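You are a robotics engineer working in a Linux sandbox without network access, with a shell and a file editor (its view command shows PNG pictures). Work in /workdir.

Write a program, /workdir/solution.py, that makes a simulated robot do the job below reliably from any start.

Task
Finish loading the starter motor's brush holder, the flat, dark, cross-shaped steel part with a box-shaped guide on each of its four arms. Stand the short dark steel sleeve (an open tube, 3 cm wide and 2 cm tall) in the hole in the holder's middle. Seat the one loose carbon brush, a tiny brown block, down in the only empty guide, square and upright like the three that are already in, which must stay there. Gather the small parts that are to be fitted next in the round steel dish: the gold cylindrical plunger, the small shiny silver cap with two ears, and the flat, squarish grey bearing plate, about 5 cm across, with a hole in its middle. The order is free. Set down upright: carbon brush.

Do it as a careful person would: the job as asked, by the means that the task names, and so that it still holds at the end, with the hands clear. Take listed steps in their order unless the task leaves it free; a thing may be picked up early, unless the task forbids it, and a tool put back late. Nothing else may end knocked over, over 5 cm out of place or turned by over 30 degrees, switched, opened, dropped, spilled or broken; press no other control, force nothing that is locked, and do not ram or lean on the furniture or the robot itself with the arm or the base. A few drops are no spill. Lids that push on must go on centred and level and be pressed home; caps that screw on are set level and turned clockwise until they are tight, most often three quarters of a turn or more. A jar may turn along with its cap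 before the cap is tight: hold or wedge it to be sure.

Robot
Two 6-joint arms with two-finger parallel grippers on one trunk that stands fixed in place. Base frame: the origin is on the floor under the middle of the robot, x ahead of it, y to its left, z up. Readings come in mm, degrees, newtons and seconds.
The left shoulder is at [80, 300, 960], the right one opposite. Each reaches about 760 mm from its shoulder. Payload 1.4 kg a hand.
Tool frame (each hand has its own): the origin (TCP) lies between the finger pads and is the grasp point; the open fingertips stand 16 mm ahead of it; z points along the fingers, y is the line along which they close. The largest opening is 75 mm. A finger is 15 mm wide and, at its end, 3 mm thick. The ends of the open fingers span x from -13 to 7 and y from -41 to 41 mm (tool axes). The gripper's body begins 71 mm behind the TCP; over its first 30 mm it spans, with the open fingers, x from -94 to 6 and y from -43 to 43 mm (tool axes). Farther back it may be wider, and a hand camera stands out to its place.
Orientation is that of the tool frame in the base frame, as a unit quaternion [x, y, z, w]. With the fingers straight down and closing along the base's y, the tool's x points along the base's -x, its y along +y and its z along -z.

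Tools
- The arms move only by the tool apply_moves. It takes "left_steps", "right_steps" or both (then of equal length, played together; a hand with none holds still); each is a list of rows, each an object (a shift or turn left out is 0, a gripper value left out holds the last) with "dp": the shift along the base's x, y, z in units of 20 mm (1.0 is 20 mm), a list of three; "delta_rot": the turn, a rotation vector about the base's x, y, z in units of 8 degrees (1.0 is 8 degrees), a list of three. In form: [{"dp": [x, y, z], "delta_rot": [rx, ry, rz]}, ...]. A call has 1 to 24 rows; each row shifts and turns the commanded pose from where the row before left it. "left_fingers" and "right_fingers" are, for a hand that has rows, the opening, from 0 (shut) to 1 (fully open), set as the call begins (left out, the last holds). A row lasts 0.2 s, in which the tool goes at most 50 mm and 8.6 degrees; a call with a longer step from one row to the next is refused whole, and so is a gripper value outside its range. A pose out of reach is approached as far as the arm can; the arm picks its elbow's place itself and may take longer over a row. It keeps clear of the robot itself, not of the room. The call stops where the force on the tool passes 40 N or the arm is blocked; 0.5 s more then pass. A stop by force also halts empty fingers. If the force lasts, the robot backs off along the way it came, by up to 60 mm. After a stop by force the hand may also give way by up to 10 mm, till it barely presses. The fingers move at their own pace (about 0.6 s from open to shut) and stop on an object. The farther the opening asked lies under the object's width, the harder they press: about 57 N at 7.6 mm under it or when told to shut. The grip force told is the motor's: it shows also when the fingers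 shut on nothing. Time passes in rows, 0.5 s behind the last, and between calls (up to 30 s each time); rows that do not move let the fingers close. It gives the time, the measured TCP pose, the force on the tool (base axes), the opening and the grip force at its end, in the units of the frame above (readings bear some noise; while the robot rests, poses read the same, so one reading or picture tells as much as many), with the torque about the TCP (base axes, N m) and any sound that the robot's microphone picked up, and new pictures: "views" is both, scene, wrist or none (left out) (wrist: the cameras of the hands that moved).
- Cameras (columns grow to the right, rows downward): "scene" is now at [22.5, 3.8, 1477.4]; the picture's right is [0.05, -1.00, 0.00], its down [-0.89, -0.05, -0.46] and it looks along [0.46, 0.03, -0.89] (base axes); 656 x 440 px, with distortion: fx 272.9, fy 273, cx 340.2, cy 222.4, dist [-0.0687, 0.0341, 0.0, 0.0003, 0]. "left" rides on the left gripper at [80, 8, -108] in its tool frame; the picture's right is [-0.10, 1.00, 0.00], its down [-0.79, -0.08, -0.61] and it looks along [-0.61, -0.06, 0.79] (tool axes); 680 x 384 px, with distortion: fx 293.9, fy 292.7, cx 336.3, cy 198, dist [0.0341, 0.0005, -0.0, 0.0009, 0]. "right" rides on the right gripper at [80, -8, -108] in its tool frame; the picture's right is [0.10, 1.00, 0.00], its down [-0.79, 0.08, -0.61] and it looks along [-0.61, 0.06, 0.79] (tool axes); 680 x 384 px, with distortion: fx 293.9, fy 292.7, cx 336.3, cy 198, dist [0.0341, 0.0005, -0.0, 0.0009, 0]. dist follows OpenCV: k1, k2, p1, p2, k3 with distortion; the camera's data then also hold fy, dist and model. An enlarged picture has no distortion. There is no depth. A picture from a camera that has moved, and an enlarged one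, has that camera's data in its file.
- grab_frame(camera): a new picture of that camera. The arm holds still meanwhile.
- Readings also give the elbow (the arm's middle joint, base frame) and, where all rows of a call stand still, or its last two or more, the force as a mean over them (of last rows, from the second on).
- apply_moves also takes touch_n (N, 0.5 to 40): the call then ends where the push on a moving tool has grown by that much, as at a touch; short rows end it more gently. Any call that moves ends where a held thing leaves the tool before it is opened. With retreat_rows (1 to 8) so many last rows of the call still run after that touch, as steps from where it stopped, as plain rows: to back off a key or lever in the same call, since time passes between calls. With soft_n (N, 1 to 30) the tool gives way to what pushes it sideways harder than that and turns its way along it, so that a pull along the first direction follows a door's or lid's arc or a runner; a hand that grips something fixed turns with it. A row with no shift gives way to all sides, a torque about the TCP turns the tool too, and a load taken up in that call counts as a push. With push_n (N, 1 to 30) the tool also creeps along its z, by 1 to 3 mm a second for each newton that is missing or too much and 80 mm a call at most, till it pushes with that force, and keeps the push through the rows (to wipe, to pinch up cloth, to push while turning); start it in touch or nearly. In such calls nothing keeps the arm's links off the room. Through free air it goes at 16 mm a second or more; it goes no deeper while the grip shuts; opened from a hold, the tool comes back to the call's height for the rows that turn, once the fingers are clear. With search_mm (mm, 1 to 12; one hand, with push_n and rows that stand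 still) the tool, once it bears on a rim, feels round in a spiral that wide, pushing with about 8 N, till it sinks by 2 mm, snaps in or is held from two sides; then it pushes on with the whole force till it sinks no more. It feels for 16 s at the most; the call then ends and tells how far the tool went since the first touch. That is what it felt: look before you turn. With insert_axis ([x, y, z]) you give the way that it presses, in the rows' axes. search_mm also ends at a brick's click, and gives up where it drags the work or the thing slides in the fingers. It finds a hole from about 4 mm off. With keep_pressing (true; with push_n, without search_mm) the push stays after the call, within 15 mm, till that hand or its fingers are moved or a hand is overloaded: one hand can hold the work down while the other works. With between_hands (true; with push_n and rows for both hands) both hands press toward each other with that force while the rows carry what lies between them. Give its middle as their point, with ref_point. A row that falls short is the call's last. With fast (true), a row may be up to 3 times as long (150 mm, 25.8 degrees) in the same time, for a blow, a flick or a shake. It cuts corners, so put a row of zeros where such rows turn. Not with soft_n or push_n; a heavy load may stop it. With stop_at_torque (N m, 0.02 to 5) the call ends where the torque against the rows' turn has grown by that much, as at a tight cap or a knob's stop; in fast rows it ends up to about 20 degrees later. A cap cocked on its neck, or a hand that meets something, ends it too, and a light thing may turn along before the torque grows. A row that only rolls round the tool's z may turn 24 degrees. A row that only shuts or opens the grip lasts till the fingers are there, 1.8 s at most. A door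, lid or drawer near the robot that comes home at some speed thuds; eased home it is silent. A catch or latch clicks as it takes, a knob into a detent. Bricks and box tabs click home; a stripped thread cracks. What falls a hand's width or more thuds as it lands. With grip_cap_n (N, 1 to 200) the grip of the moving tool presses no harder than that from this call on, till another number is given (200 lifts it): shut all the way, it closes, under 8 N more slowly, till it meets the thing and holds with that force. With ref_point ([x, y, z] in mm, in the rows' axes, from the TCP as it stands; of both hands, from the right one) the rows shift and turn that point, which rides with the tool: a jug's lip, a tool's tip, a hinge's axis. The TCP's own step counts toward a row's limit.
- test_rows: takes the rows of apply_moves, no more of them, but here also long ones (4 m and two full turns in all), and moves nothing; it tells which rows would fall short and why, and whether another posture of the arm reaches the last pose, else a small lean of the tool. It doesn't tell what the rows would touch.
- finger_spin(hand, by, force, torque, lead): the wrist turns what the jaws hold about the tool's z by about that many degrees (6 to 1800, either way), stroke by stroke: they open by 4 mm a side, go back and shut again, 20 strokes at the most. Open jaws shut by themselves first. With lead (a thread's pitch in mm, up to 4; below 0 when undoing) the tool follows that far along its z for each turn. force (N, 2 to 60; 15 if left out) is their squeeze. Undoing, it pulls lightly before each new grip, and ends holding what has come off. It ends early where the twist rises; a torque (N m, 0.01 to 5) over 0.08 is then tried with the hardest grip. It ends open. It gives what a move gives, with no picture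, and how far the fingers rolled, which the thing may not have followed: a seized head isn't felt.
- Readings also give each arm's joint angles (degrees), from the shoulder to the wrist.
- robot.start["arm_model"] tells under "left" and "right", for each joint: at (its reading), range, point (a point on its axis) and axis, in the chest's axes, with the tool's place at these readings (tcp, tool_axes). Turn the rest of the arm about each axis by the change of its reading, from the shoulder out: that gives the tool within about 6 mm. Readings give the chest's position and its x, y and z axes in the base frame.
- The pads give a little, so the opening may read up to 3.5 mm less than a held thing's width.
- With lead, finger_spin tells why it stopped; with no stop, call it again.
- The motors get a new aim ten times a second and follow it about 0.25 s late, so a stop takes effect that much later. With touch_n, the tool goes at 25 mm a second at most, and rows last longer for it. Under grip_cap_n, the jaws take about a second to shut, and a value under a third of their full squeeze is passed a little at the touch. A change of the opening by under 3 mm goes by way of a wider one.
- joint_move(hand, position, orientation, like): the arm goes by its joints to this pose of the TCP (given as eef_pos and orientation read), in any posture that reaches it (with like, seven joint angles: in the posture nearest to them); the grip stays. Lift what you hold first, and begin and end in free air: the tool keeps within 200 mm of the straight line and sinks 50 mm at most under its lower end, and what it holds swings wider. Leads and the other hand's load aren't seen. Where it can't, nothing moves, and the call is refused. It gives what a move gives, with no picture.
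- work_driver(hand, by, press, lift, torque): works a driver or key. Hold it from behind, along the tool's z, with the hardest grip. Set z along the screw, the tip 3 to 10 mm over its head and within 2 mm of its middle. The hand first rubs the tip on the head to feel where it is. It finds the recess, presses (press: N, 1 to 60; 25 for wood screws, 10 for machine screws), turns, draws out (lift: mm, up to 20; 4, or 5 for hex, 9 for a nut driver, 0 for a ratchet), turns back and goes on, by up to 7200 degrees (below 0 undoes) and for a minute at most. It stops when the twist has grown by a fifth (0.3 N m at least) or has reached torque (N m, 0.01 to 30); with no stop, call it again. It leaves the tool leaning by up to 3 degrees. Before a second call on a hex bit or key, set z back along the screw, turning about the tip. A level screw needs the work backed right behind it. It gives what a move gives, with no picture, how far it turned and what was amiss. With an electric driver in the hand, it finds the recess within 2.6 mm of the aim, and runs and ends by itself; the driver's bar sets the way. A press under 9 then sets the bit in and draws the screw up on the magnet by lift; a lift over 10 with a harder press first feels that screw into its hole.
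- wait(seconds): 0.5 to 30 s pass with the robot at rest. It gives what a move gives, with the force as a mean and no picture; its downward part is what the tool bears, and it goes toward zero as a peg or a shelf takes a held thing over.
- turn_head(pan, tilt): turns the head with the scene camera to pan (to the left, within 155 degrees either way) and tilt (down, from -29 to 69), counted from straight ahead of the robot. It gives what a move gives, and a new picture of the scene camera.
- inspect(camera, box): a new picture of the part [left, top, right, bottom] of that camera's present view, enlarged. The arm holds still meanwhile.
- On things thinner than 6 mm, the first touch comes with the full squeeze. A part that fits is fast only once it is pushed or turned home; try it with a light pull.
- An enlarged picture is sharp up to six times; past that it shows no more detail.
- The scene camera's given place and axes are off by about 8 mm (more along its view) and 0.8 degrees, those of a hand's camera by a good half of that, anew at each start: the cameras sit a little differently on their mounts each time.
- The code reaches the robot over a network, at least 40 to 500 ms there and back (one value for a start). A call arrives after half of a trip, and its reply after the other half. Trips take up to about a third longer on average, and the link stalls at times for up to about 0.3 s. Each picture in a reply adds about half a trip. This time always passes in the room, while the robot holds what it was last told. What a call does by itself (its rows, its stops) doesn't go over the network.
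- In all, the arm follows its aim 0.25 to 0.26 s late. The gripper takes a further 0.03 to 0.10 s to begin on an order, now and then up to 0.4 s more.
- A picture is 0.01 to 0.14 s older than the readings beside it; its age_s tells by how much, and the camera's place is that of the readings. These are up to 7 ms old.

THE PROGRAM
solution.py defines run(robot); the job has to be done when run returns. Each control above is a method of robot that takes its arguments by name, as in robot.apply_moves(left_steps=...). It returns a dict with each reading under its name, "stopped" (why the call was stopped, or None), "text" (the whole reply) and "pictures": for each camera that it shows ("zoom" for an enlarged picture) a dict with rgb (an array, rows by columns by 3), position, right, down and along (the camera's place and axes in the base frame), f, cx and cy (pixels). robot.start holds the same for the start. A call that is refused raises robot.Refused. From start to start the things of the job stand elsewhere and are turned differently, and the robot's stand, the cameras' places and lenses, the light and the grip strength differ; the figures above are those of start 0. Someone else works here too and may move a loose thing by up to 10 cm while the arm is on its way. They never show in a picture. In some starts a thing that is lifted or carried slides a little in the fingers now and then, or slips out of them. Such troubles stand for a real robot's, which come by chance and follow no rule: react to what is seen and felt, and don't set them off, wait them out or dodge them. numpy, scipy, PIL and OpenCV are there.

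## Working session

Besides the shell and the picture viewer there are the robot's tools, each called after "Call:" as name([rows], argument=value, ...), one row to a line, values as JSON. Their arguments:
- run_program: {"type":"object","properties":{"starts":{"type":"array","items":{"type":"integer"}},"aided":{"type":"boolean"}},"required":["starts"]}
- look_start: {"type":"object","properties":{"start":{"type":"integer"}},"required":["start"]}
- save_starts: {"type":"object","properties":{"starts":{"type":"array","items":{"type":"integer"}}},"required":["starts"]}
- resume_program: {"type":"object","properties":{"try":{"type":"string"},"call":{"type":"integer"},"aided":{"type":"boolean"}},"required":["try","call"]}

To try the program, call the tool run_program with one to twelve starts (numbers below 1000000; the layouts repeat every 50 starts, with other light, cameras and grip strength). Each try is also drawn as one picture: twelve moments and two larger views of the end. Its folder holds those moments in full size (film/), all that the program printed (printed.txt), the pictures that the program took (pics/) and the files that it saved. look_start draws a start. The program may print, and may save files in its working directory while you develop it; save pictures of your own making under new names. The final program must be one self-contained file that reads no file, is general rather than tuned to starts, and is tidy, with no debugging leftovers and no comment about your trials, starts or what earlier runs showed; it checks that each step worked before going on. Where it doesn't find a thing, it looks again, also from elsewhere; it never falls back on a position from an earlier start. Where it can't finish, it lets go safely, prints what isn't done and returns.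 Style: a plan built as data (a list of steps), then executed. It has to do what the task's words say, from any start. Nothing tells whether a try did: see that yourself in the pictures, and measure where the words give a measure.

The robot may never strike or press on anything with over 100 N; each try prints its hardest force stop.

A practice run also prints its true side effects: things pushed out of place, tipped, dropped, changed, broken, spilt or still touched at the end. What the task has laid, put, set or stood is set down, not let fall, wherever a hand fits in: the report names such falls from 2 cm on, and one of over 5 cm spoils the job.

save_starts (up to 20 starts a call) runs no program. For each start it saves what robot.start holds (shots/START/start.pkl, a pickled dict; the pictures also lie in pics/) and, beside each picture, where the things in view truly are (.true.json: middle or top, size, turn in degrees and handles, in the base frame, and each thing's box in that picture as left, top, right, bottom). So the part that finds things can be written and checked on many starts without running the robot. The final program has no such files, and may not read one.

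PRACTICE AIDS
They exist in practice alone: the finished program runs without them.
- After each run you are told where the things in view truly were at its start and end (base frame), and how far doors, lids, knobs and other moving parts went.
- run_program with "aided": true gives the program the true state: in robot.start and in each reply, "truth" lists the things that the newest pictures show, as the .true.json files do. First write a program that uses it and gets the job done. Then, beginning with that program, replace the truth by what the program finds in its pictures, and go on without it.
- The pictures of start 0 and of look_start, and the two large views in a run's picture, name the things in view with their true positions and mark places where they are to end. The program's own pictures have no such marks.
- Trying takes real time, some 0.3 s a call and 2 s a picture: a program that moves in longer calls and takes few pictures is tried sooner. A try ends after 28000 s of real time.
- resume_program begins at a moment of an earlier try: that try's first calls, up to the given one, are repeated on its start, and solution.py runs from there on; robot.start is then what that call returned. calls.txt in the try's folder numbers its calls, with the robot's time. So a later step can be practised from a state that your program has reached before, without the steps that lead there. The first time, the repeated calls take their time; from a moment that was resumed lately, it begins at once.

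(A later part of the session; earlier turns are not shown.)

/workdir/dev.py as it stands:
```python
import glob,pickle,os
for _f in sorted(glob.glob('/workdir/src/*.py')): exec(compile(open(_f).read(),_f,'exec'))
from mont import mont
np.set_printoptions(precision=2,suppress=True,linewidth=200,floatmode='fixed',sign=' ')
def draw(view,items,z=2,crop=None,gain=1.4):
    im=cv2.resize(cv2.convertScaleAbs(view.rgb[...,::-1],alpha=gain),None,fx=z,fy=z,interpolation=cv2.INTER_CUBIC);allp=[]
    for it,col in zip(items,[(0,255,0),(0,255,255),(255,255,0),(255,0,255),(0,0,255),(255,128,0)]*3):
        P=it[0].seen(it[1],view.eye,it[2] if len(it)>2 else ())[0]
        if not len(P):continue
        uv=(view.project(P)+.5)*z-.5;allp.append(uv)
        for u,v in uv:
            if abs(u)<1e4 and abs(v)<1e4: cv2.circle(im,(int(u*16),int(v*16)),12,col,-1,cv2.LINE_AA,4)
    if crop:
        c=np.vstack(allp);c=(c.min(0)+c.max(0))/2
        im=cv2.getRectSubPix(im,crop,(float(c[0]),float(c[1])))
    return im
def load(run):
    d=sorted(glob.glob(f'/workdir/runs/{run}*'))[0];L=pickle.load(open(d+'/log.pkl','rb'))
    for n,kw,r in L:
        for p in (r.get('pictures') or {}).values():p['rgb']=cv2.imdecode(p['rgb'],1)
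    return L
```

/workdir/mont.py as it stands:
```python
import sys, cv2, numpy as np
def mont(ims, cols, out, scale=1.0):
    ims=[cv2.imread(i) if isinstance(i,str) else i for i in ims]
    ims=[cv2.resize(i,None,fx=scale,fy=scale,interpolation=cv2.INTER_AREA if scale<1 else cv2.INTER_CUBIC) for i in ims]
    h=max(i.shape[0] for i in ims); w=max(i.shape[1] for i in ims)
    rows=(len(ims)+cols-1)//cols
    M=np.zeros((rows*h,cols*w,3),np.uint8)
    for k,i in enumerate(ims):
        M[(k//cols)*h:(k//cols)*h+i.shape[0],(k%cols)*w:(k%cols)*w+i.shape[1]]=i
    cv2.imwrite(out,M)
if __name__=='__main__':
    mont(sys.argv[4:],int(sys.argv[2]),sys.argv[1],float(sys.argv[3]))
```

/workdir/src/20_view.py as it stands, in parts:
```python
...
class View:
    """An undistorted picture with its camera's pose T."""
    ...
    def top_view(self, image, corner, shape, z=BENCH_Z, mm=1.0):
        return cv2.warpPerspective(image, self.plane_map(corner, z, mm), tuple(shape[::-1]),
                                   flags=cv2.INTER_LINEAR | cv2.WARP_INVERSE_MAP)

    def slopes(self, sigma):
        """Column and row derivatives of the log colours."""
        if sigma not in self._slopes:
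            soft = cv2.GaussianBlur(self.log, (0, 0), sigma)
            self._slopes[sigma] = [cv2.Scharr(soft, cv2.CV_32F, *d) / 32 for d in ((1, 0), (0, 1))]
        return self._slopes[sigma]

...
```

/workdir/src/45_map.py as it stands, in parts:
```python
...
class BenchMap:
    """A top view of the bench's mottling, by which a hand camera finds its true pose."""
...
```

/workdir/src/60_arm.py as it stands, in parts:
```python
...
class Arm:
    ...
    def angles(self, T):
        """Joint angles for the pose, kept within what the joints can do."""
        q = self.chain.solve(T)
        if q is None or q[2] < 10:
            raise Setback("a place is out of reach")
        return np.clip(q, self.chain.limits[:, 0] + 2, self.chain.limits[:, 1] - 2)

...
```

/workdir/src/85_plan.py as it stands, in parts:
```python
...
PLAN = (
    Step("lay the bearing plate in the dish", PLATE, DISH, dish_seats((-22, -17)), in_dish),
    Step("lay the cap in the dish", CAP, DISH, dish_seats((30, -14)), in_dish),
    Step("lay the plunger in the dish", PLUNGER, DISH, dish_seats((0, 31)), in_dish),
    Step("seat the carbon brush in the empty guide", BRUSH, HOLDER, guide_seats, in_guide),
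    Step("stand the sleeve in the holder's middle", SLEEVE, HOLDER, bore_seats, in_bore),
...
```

Call:
run_program(starts=[61,67,63,64,50,52,55,59], aided=true)

```text
start 61: the program ran to its end; ended at 19 s after 13 calls; force stops 0; side effects: none; picture: runs/018_start61/film.png
truly, at the start (base frame, mm): keeper sleeve middle [370.0, -100.0, 809.0], turned -53.0 degrees; bore of the brush holder top [470.0, -150.0, 800.0], turned -90.0 degrees; worn carbon brush middle [480.0, -231.0, 807.0], turned -100.0 degrees; right brush guide top [470.0, -176.0, 803.0], turned -90.0 degrees; solenoid plunger middle [347.0, 115.0, 809.0], turned 3.0 degrees; dish top [539.0, 151.0, 814.0], turned 78.0 degrees; shaft cap middle [501.0, -60.0, 807.0], turned -43.0 degrees; bearing plate middle [379.0, 245.0, 804.0], turned -45.0 degrees; steel parts dish middle [539.0, 151.0, 821.0], turned 78.0 degrees; carbon brush middle [445.0, -150.0, 810.0], turned -90.0 degrees; brush holder middle [470.0, -150.0, 806.0], turned -90.0 degrees; carbon brush middle [496.0, -150.0, 810.0], turned -90.0 degrees; carbon brush middle [470.0, -124.0, 810.0], turned -90.0 degrees; scrap of emery cloth middle [662.0, -215.0, 806.0], its own corners [[646.0, -172.0, 805.0], [642.0, -257.0, 807.0], [679.0, -258.0, 806.0], [682.0, -174.0, 807.0]], 94% lying open; starter armature middle [741.0, -110.0, 834.0], turned -131.0 degrees; green screwdriver middle [755.0, -356.0, 814.0], turned -156.0 degrees
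truly, at the end (base frame, mm): keeper sleeve middle [370.0, -100.0, 809.0], turned -53.0 degrees; bore of the brush holder top [470.0, -150.0, 800.0], turned -90.0 degrees; worn carbon brush middle [480.0, -231.0, 807.0], turned -100.0 degrees; right brush guide top [470.0, -176.0, 803.0], turned -90.0 degrees; solenoid plunger middle [347.0, 115.0, 809.0], turned 3.0 degrees; dish top [539.0, 151.0, 814.0], turned 78.0 degrees; shaft cap middle [501.0, -60.0, 807.0], turned -43.0 degrees; bearing plate middle [379.0, 245.0, 804.0], turned -45.0 degrees; steel parts dish middle [539.0, 151.0, 821.0], turned 78.0 degrees; carbon brush middle [445.0, -150.0, 810.0], turned -90.0 degrees; brush holder middle [470.0, -150.0, 806.0], turned -90.0 degrees; carbon brush middle [496.0, -150.0, 810.0], turned -90.0 degrees
brush holder 0.68 |dish 0.55 |plunger 0.5 |bearing plate 0.6 |cap 0.5 |sleeve 0.73 |carbon brush 0.45 
 13 calls 13 pics 11 wall 190 cpu 49

start 67: the program ran to its end; ended at 21 s after 13 calls; force stops 0; side effects: none; picture: runs/018_start67/film.png
truly, at the start (base frame, mm): keeper sleeve middle [434.0, 23.0, 809.0], turned 22.0 degrees; bore of the brush holder top [570.0, -50.0, 800.0], turned -90.0 degrees; worn carbon brush middle [450.0, -49.0, 807.0], turned 150.0 degrees; right brush guide top [570.0, -76.0, 803.0], turned -90.0 degrees; solenoid plunger middle [451.0, 189.0, 809.0], turned -82.0 degrees; dish top [602.0, 172.0, 814.0], turned -171.0 degrees; shaft cap middle [666.0, -19.0, 807.0], turned 21.0 degrees; steel parts dish middle [602.0, 172.0, 821.0], turned -171.0 degrees; carbon brush middle [545.0, -50.0, 810.0], turned -90.0 degrees; brush holder middle [570.0, -50.0, 806.0], turned -90.0 degrees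; carbon brush middle [596.0, -50.0, 810.0], turned -90.0 degrees; carbon brush middle [570.0, -24.0, 810.0], turned -90.0 degrees; scrap of emery cloth middle [762.0, -115.0, 806.0], its own corners [[746.0, -72.0, 805.0], [742.0, -157.0, 807.0], [779.0, -158.0, 806.0], [782.0, -74.0, 807.0]], 94% lying open
truly, at the end (base frame, mm): keeper sleeve middle [434.0, 23.0, 809.0], turned 22.0 degrees; bore of the brush holder top [570.0, -50.0, 800.0], turned -90.0 degrees; worn carbon brush middle [450.0, -49.0, 807.0], turned 150.0 degrees; right brush guide top [570.0, -76.0, 803.0], turned -90.0 degrees; solenoid plunger middle [451.0, 189.0, 809.0], turned -82.0 degrees; dish top [602.0, 172.0, 814.0], turned -171.0 degrees; shaft cap middle [666.0, -19.0, 807.0], turned 21.0 degrees; bearing plate middle [488.0, 313.0, 804.0], turned 41.0 degrees; steel parts dish middle [602.0, 172.0, 821.0], turned -171.0 degrees
brush holder 0.69 |dish 0.59 |plunger 0.4 |bearing plate 0.58 |cap 0.34 |sleeve 0.69 |carbon brush 0.4 
 13 calls 13 pics 11 wall 189 cpu 50

start 63: the program ran to its end; ended at 14 s after 12 calls; force stops 0; side effects: none; picture: runs/018_start63/film.png
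truly, at the start (base frame, mm): keeper sleeve middle [406.0, 139.0, 809.0], turned 169.0 degrees; bore of the brush holder top [520.0, -50.0, 800.0], turned -90.0 degrees; worn carbon brush middle [583.0, -150.0, 807.0], turned 79.0 degrees; right brush guide top [520.0, -76.0, 803.0], turned -90.0 degrees; solenoid plunger middle [402.0, 225.0, 809.0], turned -122.0 degrees; dish top [570.0, 150.0, 814.0], turned -90.0 degrees; shaft cap middle [572.0, 25.0, 807.0], turned 110.0 degrees; bearing plate middle [408.0, 361.0, 804.0], turned 173.0 degrees; steel parts dish middle [570.0, 150.0, 821.0], turned -90.0 degrees; carbon brush middle [495.0, -50.0, 810.0], turned -90.0 degrees; brush holder middle [520.0, -50.0, 806.0], turned -90.0 degrees; carbon brush middle [546.0, -50.0, 810.0], turned -90.0 degrees; carbon brush middle [520.0, -24.0, 810.0], turned -90.0 degrees; scrap of emery cloth middle [712.0, -115.0, 806.0], its own corners [[696.0, -72.0, 805.0], [692.0, -157.0, 807.0], [729.0, -158.0, 806.0], [732.0, -74.0, 807.0]], 94% lying open
truly, at the end (base frame, mm): keeper sleeve middle [406.0, 139.0, 809.0], turned 169.0 degrees; bore of the brush holder top [520.0, -50.0, 800.0], turned -90.0 degrees; worn carbon brush middle [583.0, -150.0, 807.0], turned 79.0 degrees; right brush guide top [520.0, -76.0, 803.0], turned -90.0 degrees; solenoid plunger middle [402.0, 225.0, 809.0], turned -122.0 degrees; dish top [570.0, 150.0, 814.0], turned -90.0 degrees; shaft cap middle [572.0, 25.0, 807.0], turned 110.0 degrees; bearing plate middle [408.0, 361.0, 804.0], turned 173.0 degrees; steel parts dish middle [570.0, 150.0, 821.0], turned -90.0 degrees
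brush holder 0.72 |dish 0.61 |plunger 0.46 |bearing plate 0.64 |cap 0.51 |sleeve 0.76 |carbon brush 0.51 
 12 calls 12 pics 11 wall 191 cpu 49

start 64: the program ran to its end; ended at 15 s after 12 calls; force stops 0; side effects: none; picture: runs/018_start64/film.png
truly, at the start (base frame, mm): keeper sleeve middle [380.0, -38.0, 809.0], turned 7.0 degrees; bore of the brush holder top [470.0, -150.0, 800.0], turned -90.0 degrees; right brush guide top [470.0, -176.0, 803.0], turned -90.0 degrees; solenoid plunger middle [391.0, 44.0, 809.0], turned 51.0 degrees; dish top [520.0, 50.0, 814.0], turned -90.0 degrees; shaft cap middle [553.0, -239.0, 807.0], turned -128.0 degrees; bearing plate middle [434.0, 275.0, 804.0], turned -88.0 degrees; steel parts dish middle [520.0, 50.0, 821.0], turned -90.0 degrees; carbon brush middle [445.0, -150.0, 810.0], turned -90.0 degrees; carbon brush middle [470.0, -124.0, 810.0], turned -90.0 degrees; brush holder middle [470.0, -150.0, 806.0], turned -90.0 degrees; carbon brush middle [496.0, -150.0, 810.0], turned -90.0 degrees
truly, at the end (base frame, mm): keeper sleeve middle [380.0, -38.0, 809.0], turned 7.0 degrees; bore of the brush holder top [470.0, -150.0, 800.0], turned -90.0 degrees; worn carbon brush middle [492.0, -278.0, 807.0], turned 51.0 degrees; right brush guide top [470.0, -176.0, 803.0], turned -90.0 degrees; solenoid plunger middle [391.0, 44.0, 809.0], turned 51.0 degrees; dish top [520.0, 50.0, 814.0], turned -90.0 degrees; shaft cap middle [553.0, -239.0, 807.0], turned -128.0 degrees; bearing plate middle [434.0, 275.0, 804.0], turned -88.0 degrees; steel parts dish middle [520.0, 50.0, 821.0], turned -90.0 degrees; carbon brush middle [445.0, -150.0, 810.0], turned -90.0 degrees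; brush holder middle [470.0, -150.0, 806.0], turned -90.0 degrees
brush holder 0.72 |dish 0.54 |plunger 0.5 |bearing plate 0.65 |cap 0.51 |sleeve 0.71 |carbon brush 0.54 
 12 calls 12 pics 11 wall 195 cpu 50

start 50: the program ran to its end; ended at 19 s after 13 calls; force stops 0; side effects: none; picture: runs/018_start50/film.png
truly, at the start (base frame, mm): keeper sleeve middle [357.0, -18.0, 809.0], turned -175.0 degrees; bore of the brush holder top [470.0, -100.0, 800.0], turned -90.0 degrees; worn carbon brush middle [328.0, -305.0, 807.0], turned -34.0 degrees; right brush guide top [470.0, -126.0, 803.0], turned -90.0 degrees; solenoid plunger middle [488.0, 50.0, 809.0], turned 4.0 degrees; dish top [486.0, 165.0, 814.0], turned 175.0 degrees; shaft cap middle [565.0, -88.0, 807.0], turned 87.0 degrees; bearing plate middle [345.0, 327.0, 804.0], turned -167.0 degrees; steel parts dish middle [486.0, 165.0, 821.0], turned 175.0 degrees; carbon brush middle [445.0, -100.0, 810.0], turned -90.0 degrees; brush holder middle [470.0, -100.0, 806.0], turned -90.0 degrees; carbon brush middle [496.0, -100.0, 810.0], turned -90.0 degrees; carbon brush middle [470.0, -74.0, 810.0], turned -90.0 degrees; scrap of emery cloth middle [662.0, -165.0, 806.0], its own corners [[646.0, -122.0, 805.0], [642.0, -207.0, 807.0], [679.0, -208.0, 806.0], [682.0, -124.0, 807.0]], 94% lying open; starter armature middle [741.0, -60.0, 834.0], turned -131.0 degrees; green screwdriver middle [755.0, -306.0, 814.0], turned -156.0 degrees
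truly, at the end (base frame, mm): keeper sleeve middle [357.0, -18.0, 809.0], turned -175.0 degrees; bore of the brush holder top [470.0, -100.0, 800.0], turned -90.0 degrees; worn carbon brush middle [328.0, -305.0, 807.0], turned -34.0 degrees; right brush guide top [470.0, -126.0, 803.0], turned -90.0 degrees; solenoid plunger middle [488.0, 50.0, 809.0], turned 4.0 degrees; dish top [486.0, 165.0, 814.0], turned 175.0 degrees; shaft cap middle [565.0, -88.0, 807.0], turned 87.0 degrees; bearing plate middle [345.0, 327.0, 804.0], turned -167.0 degrees; steel parts dish middle [486.0, 165.0, 821.0], turned 175.0 degrees
brush holder 0.71 |dish 0.67 |plunger 0.5 |bearing plate 0.66 |cap 0.49 |sleeve 0.78 |carbon brush 0.53 
 13 calls 13 pics 11 wall 195 cpu 50

start 52: the program ran to its end; ended at 21 s after 13 calls; force stops 0; side effects: none; picture: runs/018_start52/film.png
truly, at the start (base frame, mm): keeper sleeve middle [399.0, 19.0, 809.0], turned 72.0 degrees; bore of the brush holder top [520.0, -50.0, 800.0], turned -90.0 degrees; worn carbon brush middle [389.0, -127.0, 807.0], turned 125.0 degrees; right brush guide top [520.0, -76.0, 803.0], turned -90.0 degrees; solenoid plunger middle [398.0, 290.0, 809.0], turned -149.0 degrees; dish top [570.0, 150.0, 814.0], turned -90.0 degrees; shaft cap middle [559.0, 27.0, 807.0], turned -137.0 degrees; bearing plate middle [452.0, 400.0, 804.0], turned 44.0 degrees; steel parts dish middle [570.0, 150.0, 821.0], turned -90.0 degrees; carbon brush middle [495.0, -50.0, 810.0], turned -90.0 degrees; brush holder middle [520.0, -50.0, 806.0], turned -90.0 degrees; carbon brush middle [546.0, -50.0, 810.0], turned -90.0 degrees; carbon brush middle [520.0, -24.0, 810.0], turned -90.0 degrees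; scrap of emery cloth middle [712.0, -115.0, 806.0], its own corners [[696.0, -72.0, 805.0], [692.0, -157.0, 807.0], [729.0, -158.0, 806.0], [732.0, -74.0, 807.0]], 94% lying open
truly, at the end (base frame, mm): keeper sleeve middle [399.0, 19.0, 809.0], turned 72.0 degrees; bore of the brush holder top [520.0, -50.0, 800.0], turned -90.0 degrees; worn carbon brush middle [389.0, -127.0, 807.0], turned 125.0 degrees; right brush guide top [520.0, -76.0, 803.0], turned -90.0 degrees; solenoid plunger middle [398.0, 290.0, 809.0], turned -149.0 degrees; dish top [570.0, 150.0, 814.0], turned -90.0 degrees; shaft cap middle [559.0, 27.0, 807.0], turned -137.0 degrees; bearing plate middle [452.0, 400.0, 804.0], turned 44.0 degrees; steel parts dish middle [570.0, 150.0, 821.0], turned -90.0 degrees
brush holder 0.71 |dish 0.56 |plunger 0.48 |bearing plate 0.59 |cap 0.52 |sleeve 0.79 |carbon brush 0.55 
 13 calls 13 pics 11 wall 188 cpu 50

start 55: the program ran to its end; ended at 18 s after 13 calls; force stops 0; side effects: none; picture: runs/018_start55/film.png
truly, at the start (base frame, mm): keeper sleeve middle [330.0, -40.0, 809.0], turned -110.0 degrees; bore of the brush holder top [470.0, -150.0, 800.0], turned -90.0 degrees; worn carbon brush middle [355.0, -339.0, 807.0], turned -4.0 degrees; right brush guide top [470.0, -176.0, 803.0], turned -90.0 degrees; solenoid plunger middle [355.0, 127.0, 809.0], turned -97.0 degrees; dish top [514.0, 2.0, 814.0], turned -180.0 degrees; shaft cap middle [549.0, -155.0, 807.0], turned -136.0 degrees; bearing plate middle [401.0, 248.0, 804.0], turned 175.0 degrees; steel parts dish middle [514.0, 2.0, 821.0], turned -180.0 degrees; carbon brush middle [445.0, -150.0, 810.0], turned -90.0 degrees; carbon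 brush middle [470.0, -124.0, 810.0], turned -90.0 degrees; brush holder middle [470.0, -150.0, 806.0], turned -90.0 degrees; carbon brush middle [496.0, -150.0, 810.0], turned -90.0 degrees; tester switch middle [668.0, 482.0, 824.0], turned to -17.9 degrees (shut -18.0, open 18.0); spotted rag middle [754.0, 140.0, 807.0], its own corners [[652.0, 250.0, 801.0], [653.0, 43.0, 801.0], [852.0, 52.0, 801.0], [861.0, 228.0, 801.0]], 74% lying open; taped carton middle [705.0, 13.0, 818.0], turned -89.0 degrees
truly, at the end (base frame, mm): keeper sleeve middle [330.0, -40.0, 809.0], turned -110.0 degrees; bore of the brush holder top [470.0, -150.0, 800.0], turned -90.0 degrees; worn carbon brush middle [355.0, -339.0, 807.0], turned -4.0 degrees; right brush guide top [470.0, -176.0, 803.0], turned -90.0 degrees; solenoid plunger middle [355.0, 127.0, 809.0], turned -97.0 degrees; dish top [514.0, 2.0, 814.0], turned -180.0 degrees; shaft cap middle [549.0, -155.0, 807.0], turned -136.0 degrees; bearing plate middle [401.0, 248.0, 804.0], turned 175.0 degrees; steel parts dish middle [514.0, 2.0, 821.0], turned -180.0 degrees; carbon brush middle [445.0, -150.0, 810.0], turned -90.0 degrees; brush holder middle [470.0, -150.0, 806.0], turned -90.0 degrees
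truly, parts that move: tester switch turns from -18 (shut) to 18 (open) degrees: -17.9 at the start, -17.9 to -17.9 on the way, -17.9 at the end
brush holder 0.67 |dish 0.71 |plunger 0.42 |bearing plate 0.66 |cap 0.48 |sleeve 0.76 |carbon brush 0.62 
 13 calls 13 pics 11 wall 185 cpu 50

start 59: the program ran to its end; ended at 14 s after 12 calls; force stops 0; side effects: none; picture: runs/018_start59/film.png
truly, at the start (base frame, mm): keeper sleeve middle [533.0, -67.0, 809.0], turned -50.0 degrees; bore of the brush holder top [520.0, -150.0, 800.0], turned -90.0 degrees; worn carbon brush middle [471.0, -374.0, 807.0], turned 65.0 degrees; right brush guide top [520.0, -176.0, 803.0], turned -90.0 degrees; solenoid plunger middle [375.0, 42.0, 809.0], turned 9.0 degrees; dish top [570.0, 50.0, 814.0], turned -90.0 degrees; shaft cap middle [593.0, -144.0, 807.0], turned 110.0 degrees; bearing plate middle [574.0, 166.0, 804.0], turned 180.0 degrees; steel parts dish middle [570.0, 50.0, 821.0], turned -90.0 degrees; carbon brush middle [495.0, -150.0, 810.0], turned -90.0 degrees; brush holder middle [520.0, -150.0, 806.0], turned -90.0 degrees; carbon brush middle [520.0, -125.0, 810.0], turned -90.0 degrees; carbon brush middle [546.0, -150.0, 810.0], turned -90.0 degrees
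truly, at the end (base frame, mm): keeper sleeve middle [533.0, -67.0, 809.0], turned -50.0 degrees; bore of the brush holder top [520.0, -150.0, 800.0], turned -90.0 degrees; worn carbon brush middle [471.0, -374.0, 807.0], turned 65.0 degrees; right brush guide top [520.0, -176.0, 803.0], turned -90.0 degrees; solenoid plunger middle [375.0, 42.0, 809.0], turned 9.0 degrees; dish top [570.0, 50.0, 814.0], turned -90.0 degrees; shaft cap middle [593.0, -144.0, 807.0], turned 110.0 degrees; bearing plate middle [574.0, 166.0, 804.0], turned 180.0 degrees; steel parts dish middle [570.0, 50.0, 821.0], turned -90.0 degrees
brush holder 0.69 |dish 0.61 |plunger 0.46 |bearing plate 0.62 |cap 0.49 |sleeve 0.76 |carbon brush 0.69 
 12 calls 12 pics 11 wall 191 cpu 49
```

```bash
cd /workdir; cat > t28.py <<'E'
exec(open('dev.py').read())
ims=[]
for d in ['017_start16','018_start61','018_start67','018_start50','018_start55','018_start59']:
    L=load(d)
    V=[View(r['pictures']['zoom']) for n,kw,r in L if n=='inspect'][:8]
    tot=np.zeros(BenchMap.SHAPE+(3,),np.float32);cov=np.zeros(BenchMap.SHAPE,np.float32)
    for v in V:
        k=cv2.erode(v.top_view(np.ones(v.size[::-1],np.uint8),BenchMap.CORNER,BenchMap.SHAPE),np.ones((3,3)))
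        tot+=v.top_view(v.rgb,BenchMap.CORNER,BenchMap.SHAPE)*k[...,None];cov+=k
    im=(tot/np.maximum(cov,1)[...,None])[::-1,::-1,::-1]
    ims.append(cv2.resize(cv2.convertScaleAbs(im,alpha=1.4),None,fx=.7,fy=.7,interpolation=cv2.INTER_AREA))
cv2.imwrite('v/a.jpg',np.vstack([np.hstack(ims[i:i+2]) for i in (0,2,4)]))
E
python t28.py
```

```text
(no output)
```

View /workdir/v/a.jpg

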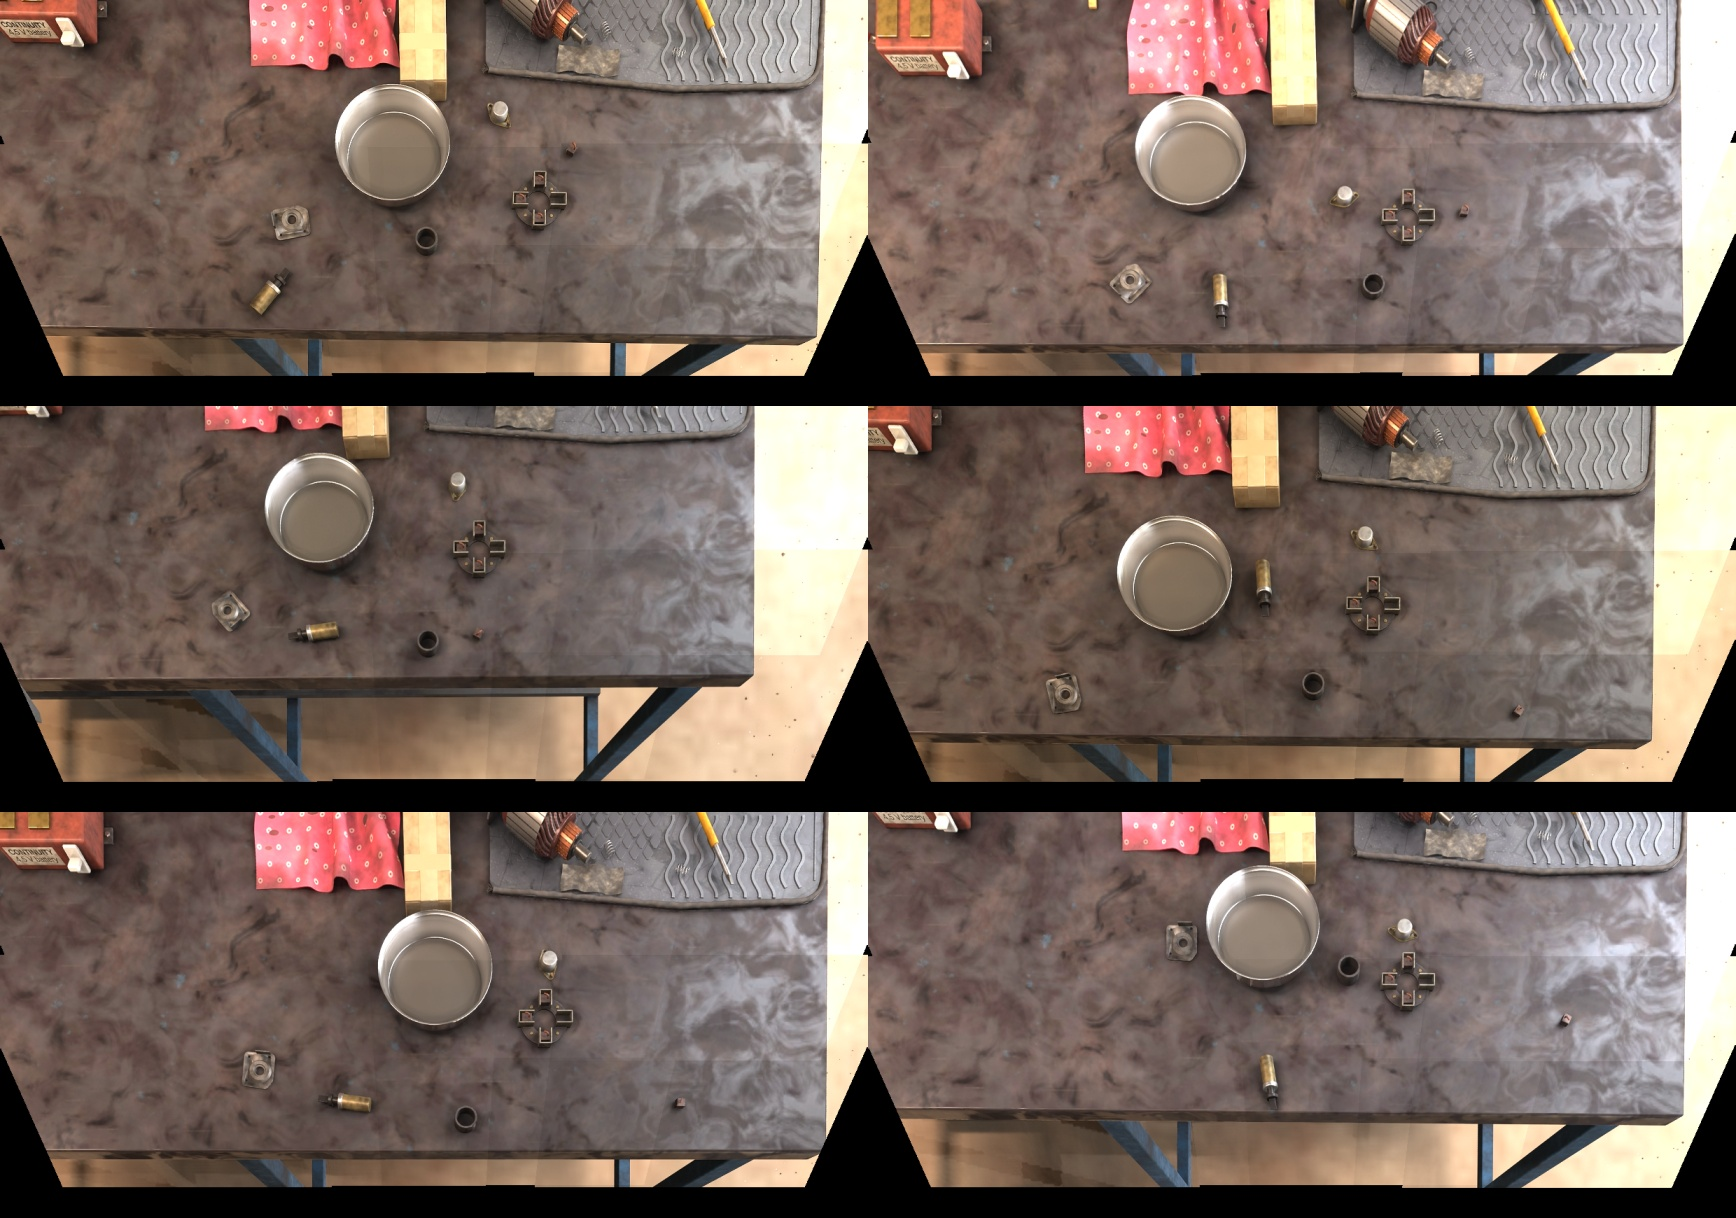

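```bash
cd /workdir
cat > t29.py <<'E'
exec(open('dev.py').read())
from scipy import ndimage
ims=[]
C,S=BenchMap.CORNER,BenchMap.SHAPE
for d in ['017_start16','017_start27','018_start61','018_start67','018_start50','018_start55','018_start59','018_start63','018_start64','018_start52']:
    L=load(d)
    V=[View(r['pictures']['zoom']) for n,kw,r in L if n=='inspect'][:8]
    h=[t for t in L[0][2]['truth'] if t['name']=='brush holder'][0]['centre']
    tot=np.zeros(S+(3,),np.float32);cov=np.zeros(S,np.float32);sh=cov.copy();lg=tot.copy()
    for v in V:
        k=cv2.erode(v.top_view(np.ones(v.size[::-1],np.uint8),C,S),np.ones((7,7)))
        e=np.sqrt(sum(((a-b)**2).mean(2) for a,b in zip(v.slopes(0.8),v.slopes(2.5))))
        sh+=v.top_view(e,C,S)*k
        tot+=v.top_view(v.rgb,C,S)*k[...,None];cov+=k;lg+=v.top_view(v.log,C,S)*k[...,None]
    sh/=np.maximum(cov,1);lg/=np.maximum(cov,1)[...,None]
    sh=cv2.GaussianBlur(sh,(0,0),1.0)
    i,j=(np.array(h[:2])-C).astype(int)
    near=np.s_[i-100:i+100,j-200:j+200]
    med=np.median(sh[near]);col=np.median(lg[near],(0,1));dl=cv2.GaussianBlur(lg,(0,0),2)-col
    print(d,med,np.percentile(sh[near],[75,85,90]),col)
    bad=(sh>0.022+med)|(cov==0)|(dl.mean(2)>1.0)|(np.ptp(dl,axis=2)>0.4)
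    ok=cv2.erode((~bad).astype(np.uint8),cv2.getStructuringElement(2,(11,11)))
    lab=cv2.connectedComponents(ok)[1];k=np.bincount(lab[near][ok[near]>0]).argmax()
    free=ndimage.binary_fill_holes(cv2.dilate((lab==k).astype(np.uint8),cv2.getStructuringElement(2,(11,11))))
    im=cv2.convertScaleAbs(tot/np.maximum(cov,1)[...,None],alpha=1.2);im[~free,2]=255;im[bad,1]=255
    ims.append(cv2.resize(im[::-1,::-1,::-1],None,fx=.45,fy=.45,interpolation=cv2.INTER_AREA))
ims+=[0*ims[0]]*2
cv2.imwrite('v/a.jpg',np.vstack([np.hstack(ims[i:i+3]) for i in (0,3,6,9)]))
E
python t29.py
```

```text
017_start16 0.0049533155 [ 0.01  0.01  0.02] [ 4.55  4.43  4.36]
017_start27 0.0051382445 [ 0.01  0.01  0.03] [ 4.46  4.42  4.44]
018_start61 0.004532282 [ 0.01  0.01  0.01] [ 4.67  4.55  4.51]
018_start67 0.00499783 [ 0.01  0.01  0.02] [ 4.48  4.37  4.32]
018_start50 0.00505203 [ 0.01  0.01  0.02] [ 4.47  4.34  4.26]
018_start55 0.0046900287 [ 0.01  0.01  0.02] [ 4.51  4.40  4.37]
018_start59 0.0047746287 [ 0.01  0.01  0.02] [ 4.63  4.53  4.52]
018_start63 0.005019095 [ 0.01  0.01  0.02] [ 4.48  4.36  4.32]
018_start64 0.0051490916 [ 0.01  0.01  0.02] [ 4.57  4.44  4.39]
018_start52 0.0047267256 [ 0.01  0.01  0.02] [ 4.60  4.49  4.46]
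```

View /workdir/v/a.jpg

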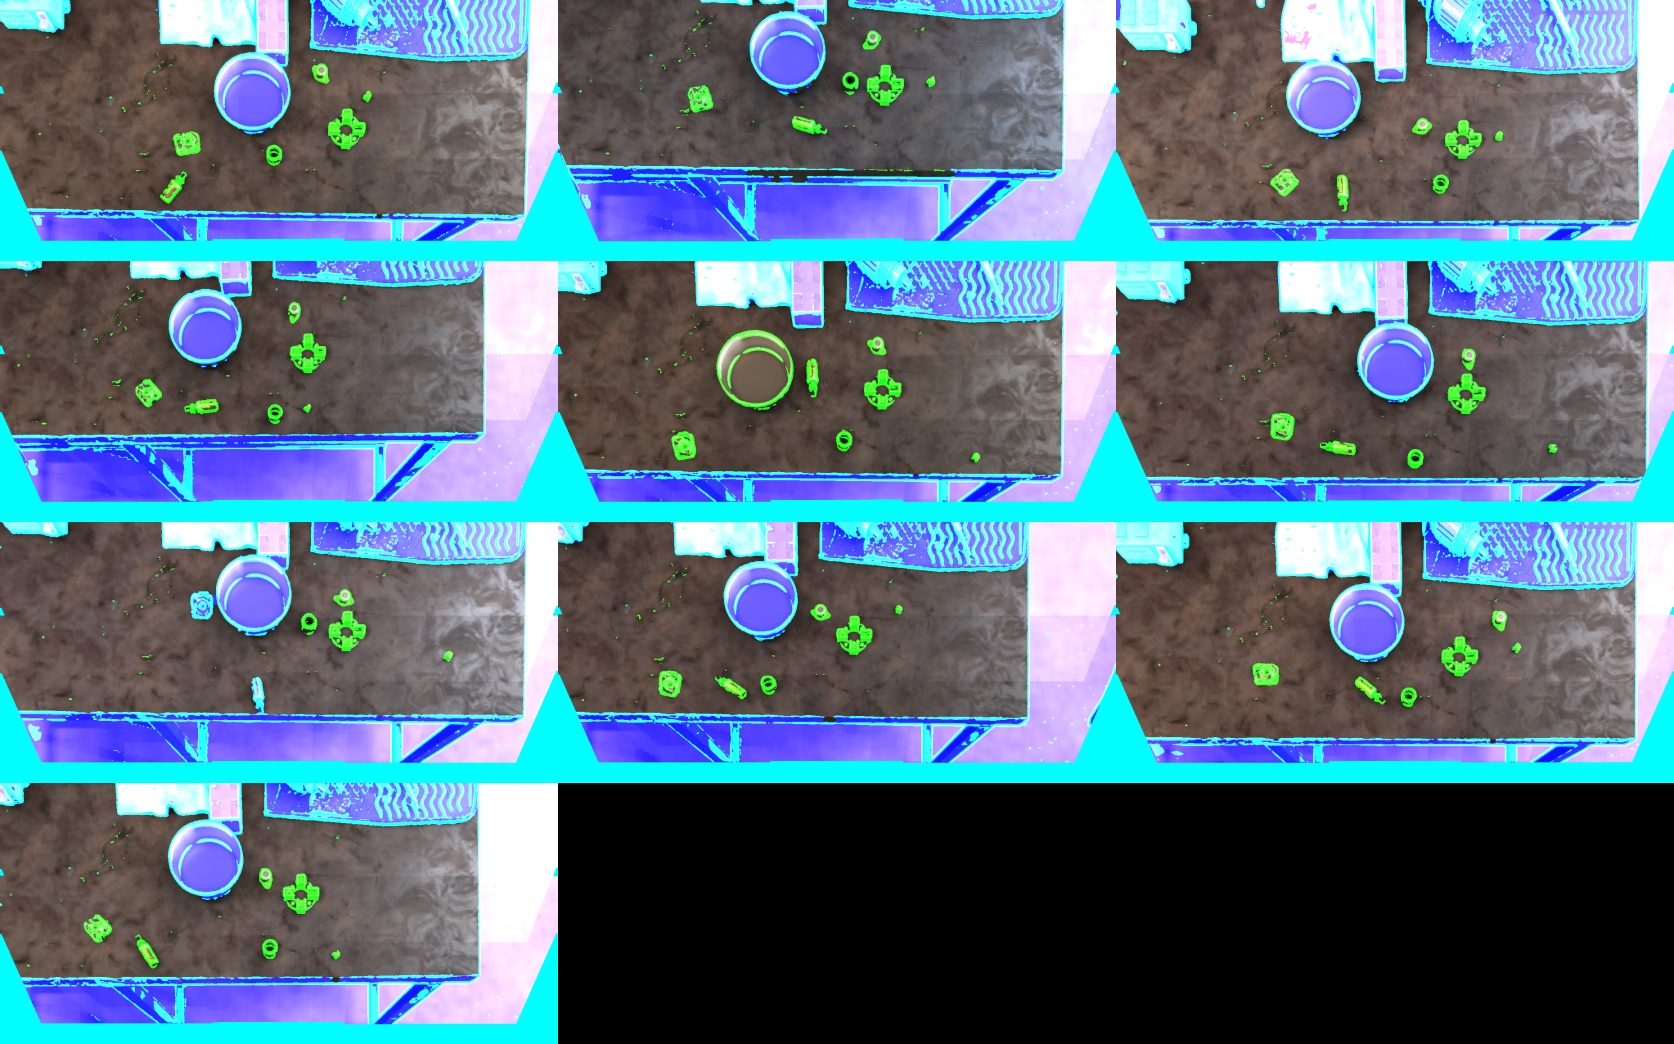

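```bash
cd /workdir; cat > t30.py <<'E'
import glob,re,sys,collections,numpy as np
D=collections.defaultdict(list)
for f in sum((glob.glob(f'runs/{p}*/notes.txt') for p in sys.argv[1:]),[]):
    for l in open(f):
        m=re.match(r' *\d+ +(sight|load|spot) ([a-z ]+?) ([\d.]+) .*?(LIE\d)? ?\| true-est \[(.*)\]',l)
        if m:
            t=[float(x) for x in m[5].split()]
            if np.hypot(*t[:2])<22: D[m[1],m[2],m[4] or ''].append(float(m[3]))
for k in sorted(D): v=np.sort(D[k]);print(k,len(v),v[:5],np.median(v))
E
python t30.py 014 015 016 017 018
```

```text
('load', 'bearing plate', '') 35 [0.38 0.44 0.46 0.46 0.49] 0.54
('load', 'cap', '') 39 [0.31 0.38 0.4  0.4  0.41] 0.58
('load', 'carbon brush', '') 114 [0.42 0.44 0.45 0.45 0.45] 0.81
('load', 'plunger', '') 32 [0.37 0.41 0.45 0.46 0.46] 0.52
('load', 'sleeve', '') 128 [0.23 0.24 0.26 0.43 0.44] 0.605
('sight', 'bearing plate', '') 56 [0.22 0.22 0.22 0.22 0.22] 0.6
('sight', 'bearing plate', 'LIE1') 2 [0.22 0.24] 0.22999999999999998
('sight', 'brush holder', '') 205 [0.63 0.64 0.65 0.65 0.65] 0.71
('sight', 'cap', '') 53 [0.16 0.17 0.19 0.19 0.2 ] 0.51
('sight', 'carbon brush', '') 52 [0.13 0.27 0.43 0.58 0.6 ] 0.735
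('sight', 'dish', '') 47 [0.2  0.28 0.3  0.36 0.37] 0.57
('sight', 'plunger', '') 38 [0.32 0.34 0.35 0.35 0.36] 0.43
('sight', 'sleeve', '') 38 [0.5  0.51 0.53 0.54 0.54] 0.7
('spot', 'bearing plate', '') 48 [0.24 0.26 0.28 0.28 0.28] 0.625
('spot', 'brush holder', '') 92 [0.64 0.64 0.64 0.64 0.64] 0.685
('spot', 'cap', '') 35 [0.34 0.34 0.34 0.34 0.34] 0.49
('spot', 'carbon brush', '') 51 [0.16 0.16 0.16 0.16 0.38] 0.49
('spot', 'dish', '') 97 [0.54 0.55 0.56 0.56 0.56] 0.6
('spot', 'plunger', '') 35 [0.4  0.42 0.44 0.44 0.45] 0.46
('spot', 'sleeve', '') 50 [0.69 0.71 0.71 0.71 0.71] 0.75
```

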